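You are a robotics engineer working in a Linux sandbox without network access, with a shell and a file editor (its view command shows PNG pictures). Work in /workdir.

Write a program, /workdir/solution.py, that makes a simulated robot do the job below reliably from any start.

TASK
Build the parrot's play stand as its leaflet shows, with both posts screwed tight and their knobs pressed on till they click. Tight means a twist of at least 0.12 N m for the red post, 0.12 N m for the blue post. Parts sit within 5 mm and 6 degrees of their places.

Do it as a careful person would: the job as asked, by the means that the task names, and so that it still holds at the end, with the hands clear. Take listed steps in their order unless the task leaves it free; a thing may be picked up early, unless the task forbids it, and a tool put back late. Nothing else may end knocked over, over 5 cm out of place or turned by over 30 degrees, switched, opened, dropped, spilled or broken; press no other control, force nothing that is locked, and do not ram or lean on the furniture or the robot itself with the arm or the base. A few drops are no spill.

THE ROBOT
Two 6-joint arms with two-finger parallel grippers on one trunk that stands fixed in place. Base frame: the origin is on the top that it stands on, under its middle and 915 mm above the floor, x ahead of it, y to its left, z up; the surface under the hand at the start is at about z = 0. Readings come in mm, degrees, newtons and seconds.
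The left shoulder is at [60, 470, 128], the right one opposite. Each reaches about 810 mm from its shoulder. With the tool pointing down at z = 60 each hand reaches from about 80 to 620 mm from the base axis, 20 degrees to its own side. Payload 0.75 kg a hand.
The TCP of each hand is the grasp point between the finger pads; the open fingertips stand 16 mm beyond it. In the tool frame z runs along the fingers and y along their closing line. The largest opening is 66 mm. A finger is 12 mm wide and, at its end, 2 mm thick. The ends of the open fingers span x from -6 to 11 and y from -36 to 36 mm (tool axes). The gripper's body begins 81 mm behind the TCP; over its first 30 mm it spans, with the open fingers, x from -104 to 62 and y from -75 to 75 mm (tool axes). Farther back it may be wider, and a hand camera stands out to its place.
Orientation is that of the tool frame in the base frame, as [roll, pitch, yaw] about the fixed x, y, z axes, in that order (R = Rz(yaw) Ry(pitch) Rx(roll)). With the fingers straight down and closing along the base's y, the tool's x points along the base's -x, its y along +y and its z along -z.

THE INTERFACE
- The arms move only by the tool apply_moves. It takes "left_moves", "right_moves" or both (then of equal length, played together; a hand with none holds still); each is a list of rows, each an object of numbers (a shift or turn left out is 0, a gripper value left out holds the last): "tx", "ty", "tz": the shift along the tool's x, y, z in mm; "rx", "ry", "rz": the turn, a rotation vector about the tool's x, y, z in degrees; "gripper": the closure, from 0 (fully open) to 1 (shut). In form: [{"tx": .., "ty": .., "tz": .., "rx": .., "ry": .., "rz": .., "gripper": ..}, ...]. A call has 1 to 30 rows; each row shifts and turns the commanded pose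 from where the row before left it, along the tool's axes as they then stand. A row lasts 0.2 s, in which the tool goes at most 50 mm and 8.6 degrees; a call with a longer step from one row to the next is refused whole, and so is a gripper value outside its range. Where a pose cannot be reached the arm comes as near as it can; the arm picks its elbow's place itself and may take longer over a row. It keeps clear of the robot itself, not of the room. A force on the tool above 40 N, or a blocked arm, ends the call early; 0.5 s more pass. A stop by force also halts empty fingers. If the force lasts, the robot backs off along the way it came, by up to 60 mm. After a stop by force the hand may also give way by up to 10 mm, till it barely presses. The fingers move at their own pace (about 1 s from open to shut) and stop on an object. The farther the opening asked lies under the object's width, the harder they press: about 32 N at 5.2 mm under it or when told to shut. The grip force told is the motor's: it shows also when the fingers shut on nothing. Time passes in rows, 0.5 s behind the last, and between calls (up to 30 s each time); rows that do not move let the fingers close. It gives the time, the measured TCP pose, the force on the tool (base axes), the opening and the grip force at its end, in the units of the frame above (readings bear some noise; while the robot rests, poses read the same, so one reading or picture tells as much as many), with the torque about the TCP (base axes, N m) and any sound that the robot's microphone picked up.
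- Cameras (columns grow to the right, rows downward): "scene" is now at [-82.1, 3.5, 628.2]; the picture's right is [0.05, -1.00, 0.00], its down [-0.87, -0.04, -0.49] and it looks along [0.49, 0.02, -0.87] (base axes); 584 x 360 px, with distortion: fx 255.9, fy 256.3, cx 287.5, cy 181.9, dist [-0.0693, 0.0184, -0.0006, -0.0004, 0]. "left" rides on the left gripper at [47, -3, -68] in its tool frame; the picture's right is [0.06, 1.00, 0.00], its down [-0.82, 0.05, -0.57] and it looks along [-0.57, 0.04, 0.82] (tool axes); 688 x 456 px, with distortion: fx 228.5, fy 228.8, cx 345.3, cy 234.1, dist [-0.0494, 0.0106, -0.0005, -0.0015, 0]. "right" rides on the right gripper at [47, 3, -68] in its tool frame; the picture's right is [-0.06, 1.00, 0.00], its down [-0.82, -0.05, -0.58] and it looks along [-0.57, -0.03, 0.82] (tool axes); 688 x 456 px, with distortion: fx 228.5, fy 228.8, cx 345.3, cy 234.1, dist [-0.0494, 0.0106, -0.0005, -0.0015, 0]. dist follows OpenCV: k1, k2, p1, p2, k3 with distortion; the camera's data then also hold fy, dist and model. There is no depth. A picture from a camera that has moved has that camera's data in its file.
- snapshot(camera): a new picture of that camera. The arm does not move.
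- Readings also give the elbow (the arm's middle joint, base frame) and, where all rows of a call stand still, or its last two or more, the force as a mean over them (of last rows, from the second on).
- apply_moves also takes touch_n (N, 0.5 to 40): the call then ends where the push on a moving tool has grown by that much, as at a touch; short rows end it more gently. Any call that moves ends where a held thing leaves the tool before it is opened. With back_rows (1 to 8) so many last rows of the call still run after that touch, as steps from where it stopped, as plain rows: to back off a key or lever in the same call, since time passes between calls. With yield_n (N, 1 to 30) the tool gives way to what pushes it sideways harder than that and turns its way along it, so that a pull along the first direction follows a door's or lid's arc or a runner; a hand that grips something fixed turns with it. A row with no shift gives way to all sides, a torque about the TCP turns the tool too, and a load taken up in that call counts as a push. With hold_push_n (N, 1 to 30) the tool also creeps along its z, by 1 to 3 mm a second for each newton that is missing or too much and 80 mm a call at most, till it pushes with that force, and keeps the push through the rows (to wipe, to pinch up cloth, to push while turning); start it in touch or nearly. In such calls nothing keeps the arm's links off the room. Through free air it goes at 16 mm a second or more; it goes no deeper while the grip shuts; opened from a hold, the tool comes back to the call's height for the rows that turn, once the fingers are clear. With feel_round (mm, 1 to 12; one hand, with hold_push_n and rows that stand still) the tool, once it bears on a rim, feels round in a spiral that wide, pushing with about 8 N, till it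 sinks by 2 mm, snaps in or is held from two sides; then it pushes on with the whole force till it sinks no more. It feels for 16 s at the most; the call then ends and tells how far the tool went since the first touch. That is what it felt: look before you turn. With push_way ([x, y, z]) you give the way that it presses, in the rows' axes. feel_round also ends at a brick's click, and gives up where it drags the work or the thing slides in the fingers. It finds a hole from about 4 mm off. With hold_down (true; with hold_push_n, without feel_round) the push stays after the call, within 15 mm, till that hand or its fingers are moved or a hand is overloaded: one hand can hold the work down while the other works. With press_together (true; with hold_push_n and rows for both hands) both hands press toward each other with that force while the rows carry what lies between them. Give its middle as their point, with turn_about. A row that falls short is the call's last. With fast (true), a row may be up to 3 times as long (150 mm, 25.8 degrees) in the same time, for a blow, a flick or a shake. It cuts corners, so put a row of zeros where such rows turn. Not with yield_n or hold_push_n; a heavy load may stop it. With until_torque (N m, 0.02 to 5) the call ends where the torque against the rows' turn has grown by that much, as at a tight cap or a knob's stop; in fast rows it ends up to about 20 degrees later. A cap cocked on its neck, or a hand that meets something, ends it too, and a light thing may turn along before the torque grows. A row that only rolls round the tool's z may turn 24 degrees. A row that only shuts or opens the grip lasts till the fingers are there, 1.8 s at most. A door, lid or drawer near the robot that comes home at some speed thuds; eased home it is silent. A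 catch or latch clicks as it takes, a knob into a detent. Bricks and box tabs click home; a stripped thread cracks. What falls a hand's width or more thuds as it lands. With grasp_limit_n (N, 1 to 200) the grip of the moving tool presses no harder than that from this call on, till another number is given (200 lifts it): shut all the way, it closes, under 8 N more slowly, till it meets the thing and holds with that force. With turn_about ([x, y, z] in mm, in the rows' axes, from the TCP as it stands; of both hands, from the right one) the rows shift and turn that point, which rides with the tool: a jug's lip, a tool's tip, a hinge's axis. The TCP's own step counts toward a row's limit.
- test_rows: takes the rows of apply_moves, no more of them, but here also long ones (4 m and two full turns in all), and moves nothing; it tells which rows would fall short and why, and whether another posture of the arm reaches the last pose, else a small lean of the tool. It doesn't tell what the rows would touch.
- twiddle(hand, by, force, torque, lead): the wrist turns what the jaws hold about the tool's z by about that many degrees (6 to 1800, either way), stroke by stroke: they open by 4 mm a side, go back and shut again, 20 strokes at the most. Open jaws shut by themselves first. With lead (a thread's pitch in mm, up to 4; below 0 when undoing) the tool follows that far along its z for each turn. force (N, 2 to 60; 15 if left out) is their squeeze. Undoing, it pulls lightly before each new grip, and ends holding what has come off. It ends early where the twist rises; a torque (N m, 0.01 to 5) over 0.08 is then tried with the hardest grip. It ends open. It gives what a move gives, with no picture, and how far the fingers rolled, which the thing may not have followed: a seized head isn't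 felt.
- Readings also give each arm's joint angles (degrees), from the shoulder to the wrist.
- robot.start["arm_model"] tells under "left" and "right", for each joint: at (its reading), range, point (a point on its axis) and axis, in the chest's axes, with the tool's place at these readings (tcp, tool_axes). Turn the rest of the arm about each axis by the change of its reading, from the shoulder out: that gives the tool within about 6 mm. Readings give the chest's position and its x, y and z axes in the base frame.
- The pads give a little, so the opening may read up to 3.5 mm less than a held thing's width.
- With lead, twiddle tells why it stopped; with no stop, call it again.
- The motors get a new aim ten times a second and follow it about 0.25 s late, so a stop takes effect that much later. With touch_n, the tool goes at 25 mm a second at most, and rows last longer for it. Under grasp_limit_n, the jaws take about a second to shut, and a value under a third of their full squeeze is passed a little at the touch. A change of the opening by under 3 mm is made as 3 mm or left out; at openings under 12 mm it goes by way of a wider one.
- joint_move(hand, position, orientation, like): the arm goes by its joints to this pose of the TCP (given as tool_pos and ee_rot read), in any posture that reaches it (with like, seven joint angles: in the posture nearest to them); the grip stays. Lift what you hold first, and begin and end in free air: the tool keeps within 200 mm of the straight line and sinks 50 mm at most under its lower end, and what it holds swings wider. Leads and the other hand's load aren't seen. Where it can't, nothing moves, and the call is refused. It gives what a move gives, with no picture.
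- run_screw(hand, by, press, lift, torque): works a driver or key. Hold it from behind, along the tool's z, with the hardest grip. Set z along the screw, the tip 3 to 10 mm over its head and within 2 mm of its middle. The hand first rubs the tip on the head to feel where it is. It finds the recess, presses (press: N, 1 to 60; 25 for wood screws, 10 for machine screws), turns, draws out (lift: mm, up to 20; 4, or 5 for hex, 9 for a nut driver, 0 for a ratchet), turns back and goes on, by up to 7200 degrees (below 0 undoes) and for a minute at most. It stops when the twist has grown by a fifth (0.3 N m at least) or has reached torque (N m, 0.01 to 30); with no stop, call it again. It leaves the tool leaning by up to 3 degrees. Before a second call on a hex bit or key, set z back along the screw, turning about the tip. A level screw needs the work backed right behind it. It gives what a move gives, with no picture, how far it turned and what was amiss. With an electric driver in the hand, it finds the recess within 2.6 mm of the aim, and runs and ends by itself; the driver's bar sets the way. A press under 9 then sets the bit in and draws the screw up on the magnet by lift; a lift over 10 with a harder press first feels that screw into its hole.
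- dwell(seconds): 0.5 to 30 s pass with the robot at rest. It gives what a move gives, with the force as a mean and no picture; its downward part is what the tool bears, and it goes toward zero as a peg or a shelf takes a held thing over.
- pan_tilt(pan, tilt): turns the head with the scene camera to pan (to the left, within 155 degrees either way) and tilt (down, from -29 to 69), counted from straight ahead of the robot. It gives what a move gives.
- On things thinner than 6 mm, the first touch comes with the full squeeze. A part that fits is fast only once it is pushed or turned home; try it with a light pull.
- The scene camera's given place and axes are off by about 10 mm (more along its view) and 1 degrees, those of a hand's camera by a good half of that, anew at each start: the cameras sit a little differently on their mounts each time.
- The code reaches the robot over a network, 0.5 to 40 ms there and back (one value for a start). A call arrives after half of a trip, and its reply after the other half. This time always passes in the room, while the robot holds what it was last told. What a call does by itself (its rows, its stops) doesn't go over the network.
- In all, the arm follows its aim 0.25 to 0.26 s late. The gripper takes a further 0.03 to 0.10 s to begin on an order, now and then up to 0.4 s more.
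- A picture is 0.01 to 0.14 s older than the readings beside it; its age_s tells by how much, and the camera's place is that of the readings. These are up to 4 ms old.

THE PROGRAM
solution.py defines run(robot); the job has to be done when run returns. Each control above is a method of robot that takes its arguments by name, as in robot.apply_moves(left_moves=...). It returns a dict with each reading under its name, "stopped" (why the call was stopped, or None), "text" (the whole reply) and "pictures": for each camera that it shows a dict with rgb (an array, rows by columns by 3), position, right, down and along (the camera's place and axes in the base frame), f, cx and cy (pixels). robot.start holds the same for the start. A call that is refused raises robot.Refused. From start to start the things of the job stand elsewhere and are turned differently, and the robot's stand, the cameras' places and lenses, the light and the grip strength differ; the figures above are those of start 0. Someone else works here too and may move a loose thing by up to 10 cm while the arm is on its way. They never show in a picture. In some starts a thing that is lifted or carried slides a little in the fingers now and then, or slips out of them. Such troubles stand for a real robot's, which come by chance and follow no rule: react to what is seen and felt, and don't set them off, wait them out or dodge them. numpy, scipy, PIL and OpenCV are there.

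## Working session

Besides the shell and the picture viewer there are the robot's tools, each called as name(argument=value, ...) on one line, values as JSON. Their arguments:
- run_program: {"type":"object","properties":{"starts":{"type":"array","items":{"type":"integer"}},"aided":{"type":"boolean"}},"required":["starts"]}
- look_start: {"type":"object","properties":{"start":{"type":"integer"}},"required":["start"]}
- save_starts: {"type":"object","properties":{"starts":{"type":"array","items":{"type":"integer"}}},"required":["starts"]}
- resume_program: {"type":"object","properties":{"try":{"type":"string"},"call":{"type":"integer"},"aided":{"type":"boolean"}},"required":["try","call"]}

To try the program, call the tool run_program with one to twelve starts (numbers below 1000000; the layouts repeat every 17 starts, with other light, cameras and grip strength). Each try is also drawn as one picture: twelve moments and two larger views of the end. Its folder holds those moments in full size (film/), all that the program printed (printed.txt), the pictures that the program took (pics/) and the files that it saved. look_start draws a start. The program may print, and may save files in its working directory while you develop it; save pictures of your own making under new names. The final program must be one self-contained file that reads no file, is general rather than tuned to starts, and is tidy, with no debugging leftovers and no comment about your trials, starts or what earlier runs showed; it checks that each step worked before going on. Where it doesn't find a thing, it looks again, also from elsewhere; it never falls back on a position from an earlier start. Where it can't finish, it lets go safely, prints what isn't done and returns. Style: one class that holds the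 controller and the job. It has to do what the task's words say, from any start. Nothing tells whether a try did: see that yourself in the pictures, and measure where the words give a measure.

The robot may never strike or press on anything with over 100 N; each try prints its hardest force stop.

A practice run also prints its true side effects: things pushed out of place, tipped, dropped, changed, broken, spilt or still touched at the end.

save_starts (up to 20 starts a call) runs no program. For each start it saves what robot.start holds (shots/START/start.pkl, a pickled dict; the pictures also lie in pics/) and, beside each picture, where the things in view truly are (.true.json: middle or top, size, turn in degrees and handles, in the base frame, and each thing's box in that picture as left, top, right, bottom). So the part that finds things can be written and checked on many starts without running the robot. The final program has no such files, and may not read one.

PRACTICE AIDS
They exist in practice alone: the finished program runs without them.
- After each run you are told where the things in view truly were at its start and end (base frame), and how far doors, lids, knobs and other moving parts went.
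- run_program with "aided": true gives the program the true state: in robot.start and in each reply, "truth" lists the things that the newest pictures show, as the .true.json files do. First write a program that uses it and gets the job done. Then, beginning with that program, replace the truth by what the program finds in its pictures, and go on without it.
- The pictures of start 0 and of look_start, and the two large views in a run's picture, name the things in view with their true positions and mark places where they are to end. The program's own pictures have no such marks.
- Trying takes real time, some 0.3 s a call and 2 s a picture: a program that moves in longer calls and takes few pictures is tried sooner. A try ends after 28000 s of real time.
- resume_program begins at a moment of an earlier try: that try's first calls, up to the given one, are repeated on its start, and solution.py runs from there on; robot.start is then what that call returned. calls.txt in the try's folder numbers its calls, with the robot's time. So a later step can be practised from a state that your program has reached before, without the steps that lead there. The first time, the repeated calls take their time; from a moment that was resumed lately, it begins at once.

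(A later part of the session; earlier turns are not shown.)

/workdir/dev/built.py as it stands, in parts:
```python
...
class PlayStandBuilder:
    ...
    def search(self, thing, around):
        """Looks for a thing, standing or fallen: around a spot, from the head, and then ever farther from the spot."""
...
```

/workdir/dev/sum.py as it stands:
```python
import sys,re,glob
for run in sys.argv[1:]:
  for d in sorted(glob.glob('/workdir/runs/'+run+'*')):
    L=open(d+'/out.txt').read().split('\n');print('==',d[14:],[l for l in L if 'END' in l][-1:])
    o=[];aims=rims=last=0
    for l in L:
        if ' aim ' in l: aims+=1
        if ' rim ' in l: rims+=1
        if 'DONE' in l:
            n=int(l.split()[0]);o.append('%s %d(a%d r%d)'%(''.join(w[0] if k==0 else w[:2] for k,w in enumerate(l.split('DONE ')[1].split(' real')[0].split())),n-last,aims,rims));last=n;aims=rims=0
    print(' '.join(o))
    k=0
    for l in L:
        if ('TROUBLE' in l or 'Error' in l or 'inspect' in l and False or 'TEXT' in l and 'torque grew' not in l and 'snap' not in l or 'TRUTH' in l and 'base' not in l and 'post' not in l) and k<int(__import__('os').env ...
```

run_program(starts=[80,88,89,97], aided=true)

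```text
start 80: the program ran to its end; ended at 1022 s after 834 calls; force stops 1, the hardest at 40 N; side effects: none; picture: runs/059_start80/film.png
truly, at the start (base frame, mm): play stand base middle [225.0, -79.0, 18.0], turned 7.0 degrees; ladder side middle [334.0, -352.0, 72.0], turned 9.0 degrees; ladder side middle [393.0, -343.0, 72.0], turned 9.0 degrees; ladder rung middle [227.0, -315.0, 12.0], turned -81.0 degrees; ladder rung middle [236.0, -374.0, 12.0], turned -81.0 degrees; ladder rung middle [246.0, -433.0, 12.0], turned -81.0 degrees; ladder rung middle [256.0, -493.0, 12.0], turned -81.0 degrees; treat cup middle [151.0, 290.0, 22.0], turned -91.0 degrees; treat cup middle [149.0, 200.0, 22.0], turned -91.0 degrees; yellow chew ring middle [393.0, -464.0, 13.0], turned -81.0 degrees; green chew ring middle [232.0, 164.0, 13.0], turned -91.0 degrees; perch middle [235.0, 102.0, 14.0], turned -1.0 degrees; red post middle [324.0, 287.0, 111.0], turned -91.0 degrees; red knob middle [236.0, 299.0, 18.0], turned -91.0 degrees; blue post middle [323.0, 212.0, 111.0], turned -91.0 degrees; blue knob middle [235.0, 237.0, 18.0], turned -91.0 degrees
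truly, at the end (base frame, mm): play stand base middle [222.0, -78.0, 18.0], turned 8.0 degrees; ladder side middle [181.0, -115.0, 77.0], turned 8.0 degrees; ladder side middle [271.0, -102.0, 77.0], turned 8.0 degrees; ladder rung middle [234.0, -161.0, 52.0], turned -82.0 degrees; ladder rung middle [228.0, -126.0, 80.0], turned -82.0 degrees; ladder rung middle [224.0, -92.0, 108.0], turned -82.0 degrees; ladder rung middle [219.0, -56.0, 136.0], turned -82.0 degrees; treat cup middle [331.0, -118.0, 43.0], turned -144.0 degrees; treat cup middle [128.0, -146.0, 43.0], turned -129.0 degrees; yellow chew ring middle [105.0, -23.0, 34.0], turned -30.0 degrees; green chew ring middle [319.0, 9.0, 34.0], turned 67.0 degrees; perch middle [212.0, -8.0, 195.0], turned 8.0 degrees; red post middle [105.0, -22.0, 115.0], turned -160.0 degrees; red knob middle [105.0, -22.0, 218.0], turned -144.0 degrees; blue post middle [319.0, 8.0, 115.0], turned -87.0 degrees; blue knob middle [319.0, 8.0, 218.0], turned -85.0 degrees
Trouble with the side 1: stopped in row 4 (right hand): the force on the tool passed its limit at 40 N (the readings are from after the stop); the commanded pose is now the measured one
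Trouble with the cup 1: the cup 1 cannot be put there as it is held
Trouble with the cup 1: the cup 1 cannot be put there as it is held
The play stand is built.

start 88: the program ran to its end; ended at 960 s after 719 calls; force stops 0; side effects: none; picture: runs/059_start88/film.png
truly, at the start (base frame, mm): play stand base middle [268.0, -88.0, 18.0], turned -90.0 degrees; ladder side middle [348.0, -375.0, 72.0], turned 2.0 degrees; ladder side middle [408.0, -373.0, 72.0], turned 2.0 degrees; ladder rung middle [246.0, -324.0, 12.0], turned -88.0 degrees; ladder rung middle [248.0, -384.0, 12.0], turned -88.0 degrees; ladder rung middle [250.0, -444.0, 12.0], turned -88.0 degrees; ladder rung middle [252.0, -504.0, 12.0], turned -88.0 degrees; treat cup middle [178.0, 322.0, 22.0], turned -97.0 degrees; treat cup middle [166.0, 233.0, 22.0], turned -97.0 degrees; yellow chew ring middle [392.0, -493.0, 13.0], turned -88.0 degrees; green chew ring middle [244.0, 188.0, 13.0], turned -97.0 degrees; perch middle [241.0, 126.0, 14.0], turned -7.0 degrees; red post middle [349.0, 300.0, 111.0], turned -97.0 degrees; red knob middle [263.0, 321.0, 18.0], turned -97.0 degrees; blue post middle [340.0, 226.0, 111.0], turned -97.0 degrees; blue knob middle [255.0, 260.0, 18.0], turned -97.0 degrees
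truly, at the end (base frame, mm): play stand base middle [262.0, -87.0, 18.0], turned -90.0 degrees; ladder side middle [233.0, -132.0, 77.0], turned -90.0 degrees; ladder side middle [233.0, -42.0, 77.0], turned -90.0 degrees; ladder rung middle [180.0, -88.0, 52.0], turned 0.0 degrees; ladder rung middle [216.0, -87.0, 80.0], turned 0.0 degrees; ladder rung middle [250.0, -87.0, 108.0], turned 0.0 degrees; ladder rung middle [286.0, -88.0, 136.0], turned 0.0 degrees; treat cup middle [209.0, 14.0, 43.0], turned -127.0 degrees; treat cup middle [208.0, -190.0, 43.0], turned -67.0 degrees; yellow chew ring middle [335.0, 19.0, 34.0], turned -128.0 degrees; green chew ring middle [334.0, -194.0, 34.0], turned 128.0 degrees; perch middle [335.0, -87.0, 195.0], turned -90.0 degrees; red post middle [335.0, 21.0, 115.0], turned -33.0 degrees; red knob middle [335.0, 21.0, 218.0], turned -131.0 degrees; blue post middle [334.0, -195.0, 115.0], turned -109.0 degrees; blue knob middle [334.0, -195.0, 218.0], turned -157.0 degrees
Trouble with the red post: the red post has slid back to where it was
The play stand is built.

start 89: the program ran to its end; ended at 863 s after 684 calls; force stops 0; side effects: none; picture: runs/059_start89/film.png
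truly, at the start (base frame, mm): play stand base middle [238.0, -112.0, 18.0], turned -3.0 degrees; ladder side middle [349.0, -360.0, 72.0], turned 6.0 degrees; ladder side middle [408.0, -354.0, 72.0], turned 6.0 degrees; ladder rung middle [244.0, -316.0, 12.0], turned -84.0 degrees; ladder rung middle [250.0, -375.0, 12.0], turned -84.0 degrees; ladder rung middle [256.0, -435.0, 12.0], turned -84.0 degrees; ladder rung middle [261.0, -495.0, 12.0], turned -84.0 degrees; treat cup middle [183.0, 290.0, 22.0], turned -89.0 degrees; treat cup middle [185.0, 200.0, 22.0], turned -89.0 degrees; yellow chew ring middle [400.0, -475.0, 13.0], turned -84.0 degrees; green chew ring middle [269.0, 167.0, 13.0], turned -89.0 degrees; perch middle [275.0, 105.0, 14.0], turned 1.0 degrees; red post middle [356.0, 294.0, 111.0], turned -89.0 degrees; red knob middle [268.0, 302.0, 18.0], turned -89.0 degrees; blue post middle [358.0, 219.0, 111.0], turned -89.0 degrees; blue knob middle [269.0, 240.0, 18.0], turned -89.0 degrees
truly, at the end (base frame, mm): play stand base middle [234.0, -114.0, 18.0], turned -3.0 degrees; ladder side middle [187.0, -141.0, 77.0], turned -3.0 degrees; ladder side middle [277.0, -147.0, 77.0], turned -3.0 degrees; ladder rung middle [230.0, -197.0, 52.0], turned -93.0 degrees; ladder rung middle [231.0, -162.0, 80.0], turned -93.0 degrees; ladder rung middle [234.0, -127.0, 108.0], turned -93.0 degrees; ladder rung middle [235.0, -91.0, 136.0], turned -93.0 degrees; treat cup middle [128.0, -164.0, 43.0], turned 43.0 degrees; treat cup middle [334.0, -173.0, 43.0], turned -78.0 degrees; yellow chew ring middle [130.0, -36.0, 34.0], turned -40.0 degrees; green chew ring middle [347.0, -48.0, 34.0], turned -57.0 degrees; perch middle [239.0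, -42.0, 195.0], turned -3.0 degrees; red post middle [130.0, -36.0, 115.0], turned -116.0 degrees; red knob middle [130.0, -36.0, 218.0], turned -123.0 degrees; blue post middle [346.0, -48.0, 115.0], turned -98.0 degrees; blue knob middle [346.0, -48.0, 218.0], turned 28.0 degrees
The play stand is built.

start 97: the program ran to its end; ended at 971 s after 777 calls; force stops 0; side effects: none; picture: runs/059_start97/film.png
truly, at the start (base frame, mm): play stand base middle [225.0, -79.0, 18.0], turned 7.0 degrees; ladder side middle [334.0, -352.0, 72.0], turned 9.0 degrees; ladder side middle [393.0, -343.0, 72.0], turned 9.0 degrees; ladder rung middle [227.0, -315.0, 12.0], turned -81.0 degrees; ladder rung middle [236.0, -374.0, 12.0], turned -81.0 degrees; ladder rung middle [246.0, -434.0, 12.0], turned -81.0 degrees; ladder rung middle [256.0, -493.0, 12.0], turned -81.0 degrees; treat cup middle [151.0, 290.0, 22.0], turned -91.0 degrees; treat cup middle [149.0, 200.0, 22.0], turned -91.0 degrees; yellow chew ring middle [393.0, -464.0, 13.0], turned -81.0 degrees; green chew ring middle [232.0, 164.0, 13.0], turned -91.0 degrees; perch middle [236.0, 102.0, 14.0], turned -1.0 degrees; red post middle [324.0, 287.0, 111.0], turned -91.0 degrees; red knob middle [236.0, 299.0, 18.0], turned -91.0 degrees; blue post middle [323.0, 212.0, 111.0], turned -91.0 degrees; blue knob middle [235.0, 237.0, 18.0], turned -91.0 degrees
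truly, at the end (base frame, mm): play stand base middle [223.0, -78.0, 18.0], turned 8.0 degrees; ladder side middle [182.0, -113.0, 77.0], turned 8.0 degrees; ladder side middle [273.0, -101.0, 77.0], turned 8.0 degrees; ladder rung middle [234.0, -159.0, 53.0], turned -82.0 degrees; ladder rung middle [221.0, -55.0, 137.0], turned -82.0 degrees; ladder rung middle [231.0, -124.0, 81.0], turned -82.0 degrees; ladder rung middle [227.0, -89.0, 109.0], turned -82.0 degrees; treat cup middle [331.0, -117.0, 43.0], turned -142.0 degrees; treat cup middle [130.0, -147.0, 43.0], turned 157.0 degrees; yellow chew ring middle [105.0, -21.0, 34.0], turned -30.0 degrees; green chew ring middle [319.0, 8.0, 34.0], turned 66.0 degrees; perch middle [212.0, -7.0, 195.0], turned 8.0 degrees; red post middle [106.0, -21.0, 115.0], turned 178.0 degrees; red knob middle [106.0, -21.0, 218.0], turned -128.0 degrees; blue post middle [320.0, 9.0, 115.0], turned -100.0 degrees; blue knob middle [320.0, 9.0, 218.0], turned -113.0 degrees
Trouble with the cup 1: the cup 1 cannot be put there as it is held
Trouble with the cup 1: the cup 1 cannot be put there as it is held
The play stand is built.
```

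```bash
cd /workdir; K=9 python3 dev/sum.py 059 | cut -c1-200; n=$(grep "force on the tool passed" runs/059_start80/out.txt | head -1 | awk '{print $1}'); awk -v n=$n '$1>=n-22 && $1<=n+6' runs/059_start80/out.txt | cut -c1-170
```

```text
== 059_start80 [' 834  1022 END real 1440']
rpo 95(a4 r2) bpo 80(a3 r3) yri 51(a4 r3) gri 47(a4 r3) p 36(a3 r3) rkn 45(a3 r2) bkn 45(a2 r3) s1 151(a16 r25) s2 42(a2 r5) r1 24(a2 r2) r2 25(a3 r2) r3 25(a3 r2) r4 23(a2 r2) c1 86(a2 r2) c2 52(a2 r
 520   626    TEXT apply_moves stopped in row 4 (right hand): the force on the tool passed its limit at 40 N (the readings are from after the stop); t
 521   630 TROUBLE stopped in row 4 (right hand): the force on the tool passed its limit at 40 N (the readings are from after the stop); the commanded
 705   836 TROUBLE the cup 1 cannot be put there as it is held
 710   845 TROUBLE the cup 1 cannot be put there as it is held
== 059_start88 [' 719   960 END real 1269']
rpo 108(a2 r2) bpo 90(a4 r4) yri 45(a3 r3) gri 51(a4 r3) p 35(a2 r2) rkn 61(a4 r4) bkn 66(a3 r2) s1 43(a3 r5) s2 44(a3 r4) r1 27(a2 r3) r2 27(a3 r3) r3 28(a3 r2) r4 26(a3 r2) c1 28(a3 r2) c2 33(a4 r3)
  29    46 TROUBLE the red post has slid back to where it was
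== 059_start89 [' 684   863 END real 1147']
rpo 85(a2 r2) bpo 76(a3 r2) yri 51(a5 r3) gri 52(a4 r5) p 41(a3 r3) rkn 52(a3 r3) bkn 47(a2 r2) s1 54(a3 r9) s2 40(a2 r5) r1 26(a3 r2) r2 25(a2 r3) r3 23(a2 r2) r4 27(a3 r3) c1 30(a2 r3) c2 48(a2 r2)
== 059_start97 [' 777   971 END real 1320']
rpo 94(a2 r2) bpo 89(a3 r3) yri 49(a4 r3) gri 44(a3 r3) p 36(a4 r2) rkn 49(a4 r2) bkn 50(a3 r3) s1 82(a9 r12) s2 57(a4 r9) r1 24(a2 r2) r2 23(a2 r2) r3 23(a2 r2) r4 23(a2 r2) c1 79(a2 r2) c2 48(a2 r2)
 229   320    TRUTH yellow chew ring [105. -21.  34.] -30.0 0
 655   786 TROUBLE the cup 1 cannot be put there as it is held
 660   796 TROUBLE the cup 1 cannot be put there as it is held
 498   606   look left [ 0.03 -0.07 -0.03  0.    0.    0.  ] bb:87/308 rp:98/67 bp:95/43 rk:79/24 yr:81/64 gr:98/52 pp:97/89 s1:86/107
 498   606   aim [ 0.07 -0.32  1.44 -0.15 -0.2   2.29  5.68] 1.45
 500   607   look right [ 0.23 -0.21  0.09 -0.04 -0.02 -0.  ] bb:96/191 bp:100/30 yr:9/20 gr:89/46 s1:71/82
 501   607   look left [ 0.01 -0.01  0.01  0.01  0.    0.  ] bb:83/306 rp:98/67 bp:95/43 rk:79/24 yr:84/64 gr:98/52 pp:97/89 s1:91/116
 501   607   aim [-0.14 -1.49 -1.1  -1.63 -0.47 -0.14  3.48] 1.97
 503   608   look right [-0.08 -0.01  0.01 -0.    0.04 -0.  ] bb:96/193 bp:96/32 yr:4/24 gr:72/46 s1:69/82
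 504   608   look left [ 0.01  0.   -0.01 -0.    0.    0.  ] bb:84/310 rp:98/67 bp:95/43 rk:83/24 yr:83/64 gr:95/52 pp:96/89 s1:94/113
 504   608   aim [-0.37  0.21 -0.66  0.17 -0.05 -0.12  4.13] 0.68
 506   610   look right [ 0.03  0.04  0.4   0.04 -0.05  0.02] bb:97/189 bp:96/28 yr:9/20 gr:84/46 s1:57/83
 507   610   look left [-0.02 -0.06 -0.01 -0.   -0.01 -0.  ] bb:84/305 rp:98/67 bp:95/43 rk:79/24 yr:83/64 gr:97/52 pp:98/89 s1:96/112
 507   610 rim [ 2.82  1.34  1.97  1.23 -0.4   0.57  0.5 ] 0.88
 509   614   look right [ 0.07 -0.11  0.04  0.09 -0.02 -0.  ] bb:97/190 bp:96/27 yr:9/21 gr:74/46 s1:58/84
 510   614   look left [-0.03 -0.02 -0.02 -0.    0.    0.01] bb:86/309 rp:100/67 bp:95/43 rk:83/24 yr:83/64 gr:98/52 pp:98/89 s1:90/113
 510   614 rim [ 3.41  1.4   2.21  1.24 -0.53  1.29  0.36] 0.8
 512   619   look right [-0.   -0.04 -0.81 -0.14  0.05 -0.01] bb:96/189 bp:95/23 yr:4/20 gr:74/45 s1:56/84
 513   619   look left [-0.01 -0.03 -0.02  0.    0.01  0.01] bb:87/291 rp:98/67 bp:95/43 rk:83/24 yr:79/64 gr:97/52 pp:98/89 s1:88/96
 513   619 rim [ 2.17  1.08  2.64  1.14 -0.13  1.87 -3.51] -3.37
 515   622   look right [-0.16  0.01  0.32  0.06 -0.02  0.01] bb:97/186 yr:26/30 gr:83/48 s1:67/73
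 516   622   look left [-0.05 -0.04 -0.01  0.01 -0.01  0.  ] bb:88/304 rp:98/67 bp:95/44 rk:79/24 yr:80/64 gr:97/52 pp:97/89 s1:73/93
 516   622 rim [ 1.09  0.72  0.63  0.65 -0.74  1.12 10.86] 11.57
 518   626   look right [ 0.09 -0.06  0.51  0.   -0.03 -0.02] bb:98/181 yr:29/28 gr:82/40 s1:56/53
 519   626   look left [-0.02 -0.01 -0.01  0.    0.    0.01] bb:88/304 rp:98/67 bp:95/44 rk:83/24 yr:82/64 gr:95/52 pp:97/89 s1:71/97
 519   626 rim [ 0.18 -1.15  0.54 -1.12 -1.18  2.21 11.14] 12.23
 520   626    TEXT apply_moves stopped in row 4 (right hand): the force on the tool passed its limit at 40 N (the readings are from after the stop); the commanded pose is
 521   630 TROUBLE stopped in row 4 (right hand): the force on the tool passed its limit at 40 N (the readings are from after the stop); the commanded pose is now the mea
 521   630 CHECKPOINT trouble real 894
 526   638   look left [ 0.14 -0.37  0.05 -0.   -0.06  0.07] bb:91/317 rp:97/57 bp:98/58 rk:83/48 yr:74/51 gr:86/46 pp:91/159 s1:87/99
```

```bash
cd /workdir; for r in 80 97; do n=$(grep "cannot be put" runs/059_start$r/out.txt | head -1 | awk '{print $1}'); awk -v n=$n '$1>=n-16 && $1<=n+50' runs/059_start$r/out.txt | grep -v "look \|miss\| scene " | cut -c1-150; echo; done; grep -h "way \|hand over\|screw\|press" runs/059_start80/out.txt | cut -c1-100
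```

```text
 689   816 left at [ 0.57  0.2   0.22 -0.05  1.17  0.3 ] 0.79 89.61
 689   816 CHECKPOINT DONE rung 4 real 1210
 690   816 way cup 1 5.54 left [ 1.17  0.   35.98]
 694   824 left bb:80/135 c1:77/90 c2:66/27
 696   826 at hand 0.83 78.0
 703   834 gripped cup 1 52.4 29.6
 705   836 in hand [ 0.66 -0.25 -1.14 -0.59  0.39  0.75]
 705   836 TROUBLE the cup 1 cannot be put there as it is held
 705   836 CHECKPOINT trouble real 1234
 710   845 TROUBLE the cup 1 cannot be put there as it is held
 710   845 CHECKPOINT trouble real 1246
 717   857 slid [-0.22  0.17  0.12  0.46 -0.84 -0.17] 0.88 40.0
 727   868 hand over 4.68 [ 52. 108.   0.] left
 730   877 left bb:66/83 c1:86/89 c2:0/0
 732   879 at hand 0.9 80.0
 735   882 gripped cup 1 53.0 30.3
 737   884 in hand [ 1.94  0.38 -0.74 -0.76 -0.34 -0.07]
 739   888 slid [ 0.26 -0.47  0.33  0.36  0.46 -0.26] 0.9 42.0
 746   894 way cup 1 3.0 right [ 1.9   0.   35.58]
 751   907 right bb:0/0 c1:69/99 c2:88/27
 753   909 at hand 0.79 95.0

 640   768 rim [ 0.12  1.18  0.2   0.43  0.66 -0.68 -2.57] -1.98
 643   770 left at [ 0.19  0.34  0.62  0.62 -0.41 -0.06] 0.57 93.69
 643   770 CHECKPOINT DONE rung 4 real 1062
 644   770 way cup 1 5.32 left [ 1.17  0.   35.98]
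 648   778 left bb:76/120 c1:70/92 c2:100/18
 650   780 at hand 0.73 83.0
 653   785 gripped cup 1 52.6 33.0
 655   786 in hand [ 0.1  -0.49 -1.43 -0.32  1.01  0.51]
 655   786 TROUBLE the cup 1 cannot be put there as it is held
 655   786 CHECKPOINT trouble real 1081
 660   796 TROUBLE the cup 1 cannot be put there as it is held
 660   796 CHECKPOINT trouble real 1093
 667   807 slid [-0.1   0.3  -0.48  0.21 -0.94 -0.06] 0.83 41.0
 677   818 hand over 4.54 [52. 76.  0.] left
 680   827 left bb:84/96 c1:85/92 c2:0/0
 682   829 at hand 0.88 84.0
 685   833 gripped cup 1 53.1 32.9
 687   834 in hand [ 1.4  -0.1   0.1   0.04 -0.52 -0.11]
 689   839 slid [-0.16 -0.05  0.55  0.02 -0.01 -0.02] 0.89 53.0
 696   845 way cup 1 3.09 right [ 2.5  0.  35. ]
 700   856 right bb:91/111 c1:91/120 c2:85/42
 702   858 at hand 0.77 112.0

  16    30 way red post 2.4 left [-0.26  0.   55.19]
  50    66 screw right 1.15 [ -0.  -0. 230.]
  96   138 way blue post 2.29 left [-0.92  0.   55.07]
 135   183 screw left 2.98 [-20.    34.64 167.  ]
 176   247 way yellow ring 5.39 right [-6.34  0.   17.63]
 227   309 way green ring 5.09 left [-6.34  0.   17.63]
 274   360 way perch 1.02 left [ 2.5   1.87 17.8 ]
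 310   398 way red knob 0.01 left [-0.73  0.   21.81]
 342   431 press right 0.74 0.0
 355   450 way blue knob 0.32 left [-0.73  0.   21.81]
 388   487 press left 2.5 30.0
 400   502 way side 1 1.19 right [ 0.   19.17 73.25]
 551   669 way side 2 1.24 right [ 0.   14.59 84.35]
 593   722 way rung 1 0.17 right [ 2.5  0.  10. ]
 617   748 way rung 2 0.15 right [ 2.5  0.  10. ]
 642   770 way rung 3 0.12 right [ 2.5  0.  10. ]
 667   793 way rung 4 0.17 right [ 2.5  0.  10. ]
 690   816 way cup 1 5.54 left [ 1.17  0.   35.98]
 727   868 hand over 4.68 [ 52. 108.   0.] left
 746   894 way cup 1 3.0 right [ 1.9   0.   35.58]
 778   937 hand over 3.47 [ 52. 108.   0.] left
 797   962 way cup 2 3.24 right [ 1.9   0.   35.58]
```

```bash
cd /workdir; ls -d runs/*/out.txt | wc -l; python3 - <<'E'
import glob,re,numpy as np
for f in sorted(glob.glob('/workdir/runs/0[3-5]*/out.txt')):
    name=None;o=[];n=0
    for l in open(f):
        if ' gripped ' in l: name=' '.join(l.split()[3:-2]);n+=1
        m=re.search(r' (in hand|slid) \[(.*?)\]',l)
        if m:
            v=np.array(m.group(2).split(),float)
            if np.linalg.norm(v[:3])>4 or np.linalg.norm(v[3:])>8: o.append('%s:%s%s'%(name,m.group(1)[:2],v.round().astype(int).tolist()))
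        if 'slipped out' in l or 'slid back' in l: o.append('%s OUT@%s'%(name,l.split()[0]))
    if o: print(f[14:-8],n,' '.join(o)[:330].replace(', ',','))
E
```

```text
59
036_start4 18 perch:in[-1,-2,5,-2,0,1] perch:in[-3,-2,12,-2,1,0]
039_start4 17 cup 2:in[-3,0,-4,0,0,0]
042_start6 1 red post OUT@24
042_start7 17 cup 2:in[4,0,4,1,1,0]
043_start20 16 side 2:sl[5,-1,6,1,4,0]
043_start21 18 red post:in[-1,4,-3,0,0,-1] blue post:in[1,4,-1,-1,1,-1] perch:in[1,4,1,0,0,0] perch OUT@371 perch:in[-1,4,-3,-2,0,1]
043_start27 17 yellow ring:sl[4,0,-5,0,0,0] side 2:sl[5,0,2,0,2,0]
043_start28 17 side 1:sl[3,0,10,0,4,0]
043_start6 17 green ring:sl[4,0,-3,0,0,0]
046_start36 3 red post OUT@26 blue post:in[13,0,4,0,-9,0]
046_start38 1 red post OUT@26
059_start80 18 side 1:sl[1,-2,5,2,-2,0]
059_start88 17 red post:in[29,0,13,0,-5,0] red post OUT@29 side 2:sl[2,0,8,0,3,0]
```

```bash
cd /workdir; ls runs/059_start80/cp | sort -n | head -12 | tr '\n' ' '; grep -n "DONE green ring" runs/059_start80/out.txt; sed -n 1,3p runs/059_start80/calls.txt; awk '$1>=272 && $1<=296' runs/059_start80/out.txt | cut -c1-150; wc -l runs/059_start80/calls.txt; grep -n "" runs/059_start80/calls.txt | sed -n '272,277p' | cut -c1-120
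```

```text
15.pkl 28.pkl 95.pkl 112.pkl 175.pkl 194.pkl 226.pkl 241.pkl 273.pkl 287.pkl 309.pkl 323.pkl 279: 273   360 CHECKPOINT DONE green ring real 443
1 1.3 s joint_move
2 5.2 s apply_moves
3 5.9 s joint_move
 272   360   look left [-0.49 -0.23 -0.51  0.04  0.07  0.01] bb:97/189 bp:87/95 gr:65/46
 273   360   look right [-0.16 -0.14  0.02 -0.03 -0.05  0.05] bb:89/109 rp:100/24 bp:95/122 gr:76/53
 273   360 left at [ 0.23  1.08  0.18  0.48 -0.16 30.  ] 0.77 53.4
 273   360 CHECKPOINT DONE green ring real 443
 274   360   look scene [ 0.02  0.05  0.01 -0.    0.   -0.  ] bb:78/293 rp:84/41 bp:85/41 yr:79/33
 274   360 scene bb:78/293 rk:0/0 bk:0/0 pp:62/38 s1:85/70 s2:87/18 r1:68/45 r2:71/44 r3:67/44 r4:77/44 c1:80/29 c2:78/33
 274   360 way perch 1.02 left [ 2.5   1.87 17.8 ]
 277   367   look scene [-0.05 -0.   -0.03 -0.   -0.    0.  ] bb:81/335 rp:73/41 bp:95/52 yr:79/33 gr:60/28
 277   367 scene bb:81/335 rk:100/19 bk:100/18 pp:63/87 s1:87/78 s2:89/74 r1:69/45 r2:74/44 r3:66/44 r4:78/44 c1:83/45 c2:85/45
 278   367   look left [-0.51  0.04  0.45 -0.09  0.11  0.13] bb:95/279 gr:95/20
 278   367 left bb:95/279 rk:82/17 bk:89/49 pp:85/168 s1:87/28 s2:84/35 r1:68/18 r2:0/0 r3:0/0 r4:0/0 c1:74/35 c2:0/0
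 280   369   look left [-0.12  0.   -0.25 -0.02  0.09  0.06] bb:76/172
 280   369 at hand 0.91 165.21
 280   369   miss [-0.42 -0.33 -0.24 -0.36 -0.15  0.15 -0.66] 0.53
 282   371   look left [ 0.19 -0.23  0.74 -0.03  0.05  0.01] bb:76/91
 282   371   miss [-0.64 -0.15 -0.75 -0.16 -0.06  0.21  1.14] 0.77
 283   372 gripped perch 16.1 30.2
 285   374   look left [-0.4   0.54 -0.55  0.03  0.1  -0.05] bb:78/164 pp:100/137
 285   374 in hand [-0.88  0.07  1.19 -0.12 -0.39  0.36]
 287   378   look left [ 0.11 -0.58  0.26 -0.01 -0.08  0.2 ] bb:98/279 pp:92/137
 287   378 slid [-0.75  0.04  0.05 -0.13  0.15 -0.01] 0.92 137.57
 287   378 CHECKPOINT hover real 466
 289   383   look left [ 0.05  0.04  0.36 -0.07 -0.07 -0.02] bb:98/280 pp:86/138
 290   383   look right [ 0.98 -0.19 -0.26  0.21  0.04  0.12] bb:86/278 rp:91/79 bp:96/56 yr:70/51 gr:91/45 pp:91/97
 290   383   aim [ 2.97 -2.5   2.81 -1.31  0.2  -0.25 14.6 ] 3.88
 292   384   look left [-0.12  0.04  0.2  -0.03  0.01  0.01] bb:97/282 pp:93/137
 293   384   look right [ 0.04 -0.23  0.14 -0.17  0.    0.03] bb:87/277 rp:92/79 bp:96/56 yr:76/51 gr:96/45 pp:92/93
 293   384   aim [ 0.14  0.09  0.23 -0.73  1.66  0.97  4.17] 0.77
 295   386   look left [-0.55 -0.13 -0.96  0.17  0.11 -0.09] bb:97/279 bp:3/21 pp:92/138
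 296   386   look right [ 0.08  0.11  0.    0.01 -0.    0.02] bb:86/277 rp:94/79 bp:95/56 yr:77/51 gr:93/45 pp:91/96
 296   386   aim [-0.92 -0.69 -0.88 -1.01  0.51 -0.11  4.47] 1.34
834 runs/059_start80/calls.txt
272:272 359.7 s snapshot
273:273 359.9 s snapshot
274:274 360.1 s snapshot
275:275 363.7 s apply_moves
276:276 367.3 s apply_moves
277:277 367.3 s snapshot
```

```bash
cd /workdir; ls; wc -l src/*.py; df -h . | tail -1
```

```text
dev
pics
runs
shots
solution.py
src
src_035
src_038
src_042
src_044
src_058
src_old
start0
   114 src/a_geometry.py
   193 src/b_shapes.py
   114 src/c_parts.py
   180 src/d_vision.py
   155 src/e_arm.py
   340 src/f_belief.py
   269 src/g_motion.py
    71 src/h_survey.py
   366 src/i_handling.py
   247 src/j_job.py
  2049 total
/dev/vda        252G   11G   71G  13% /
```

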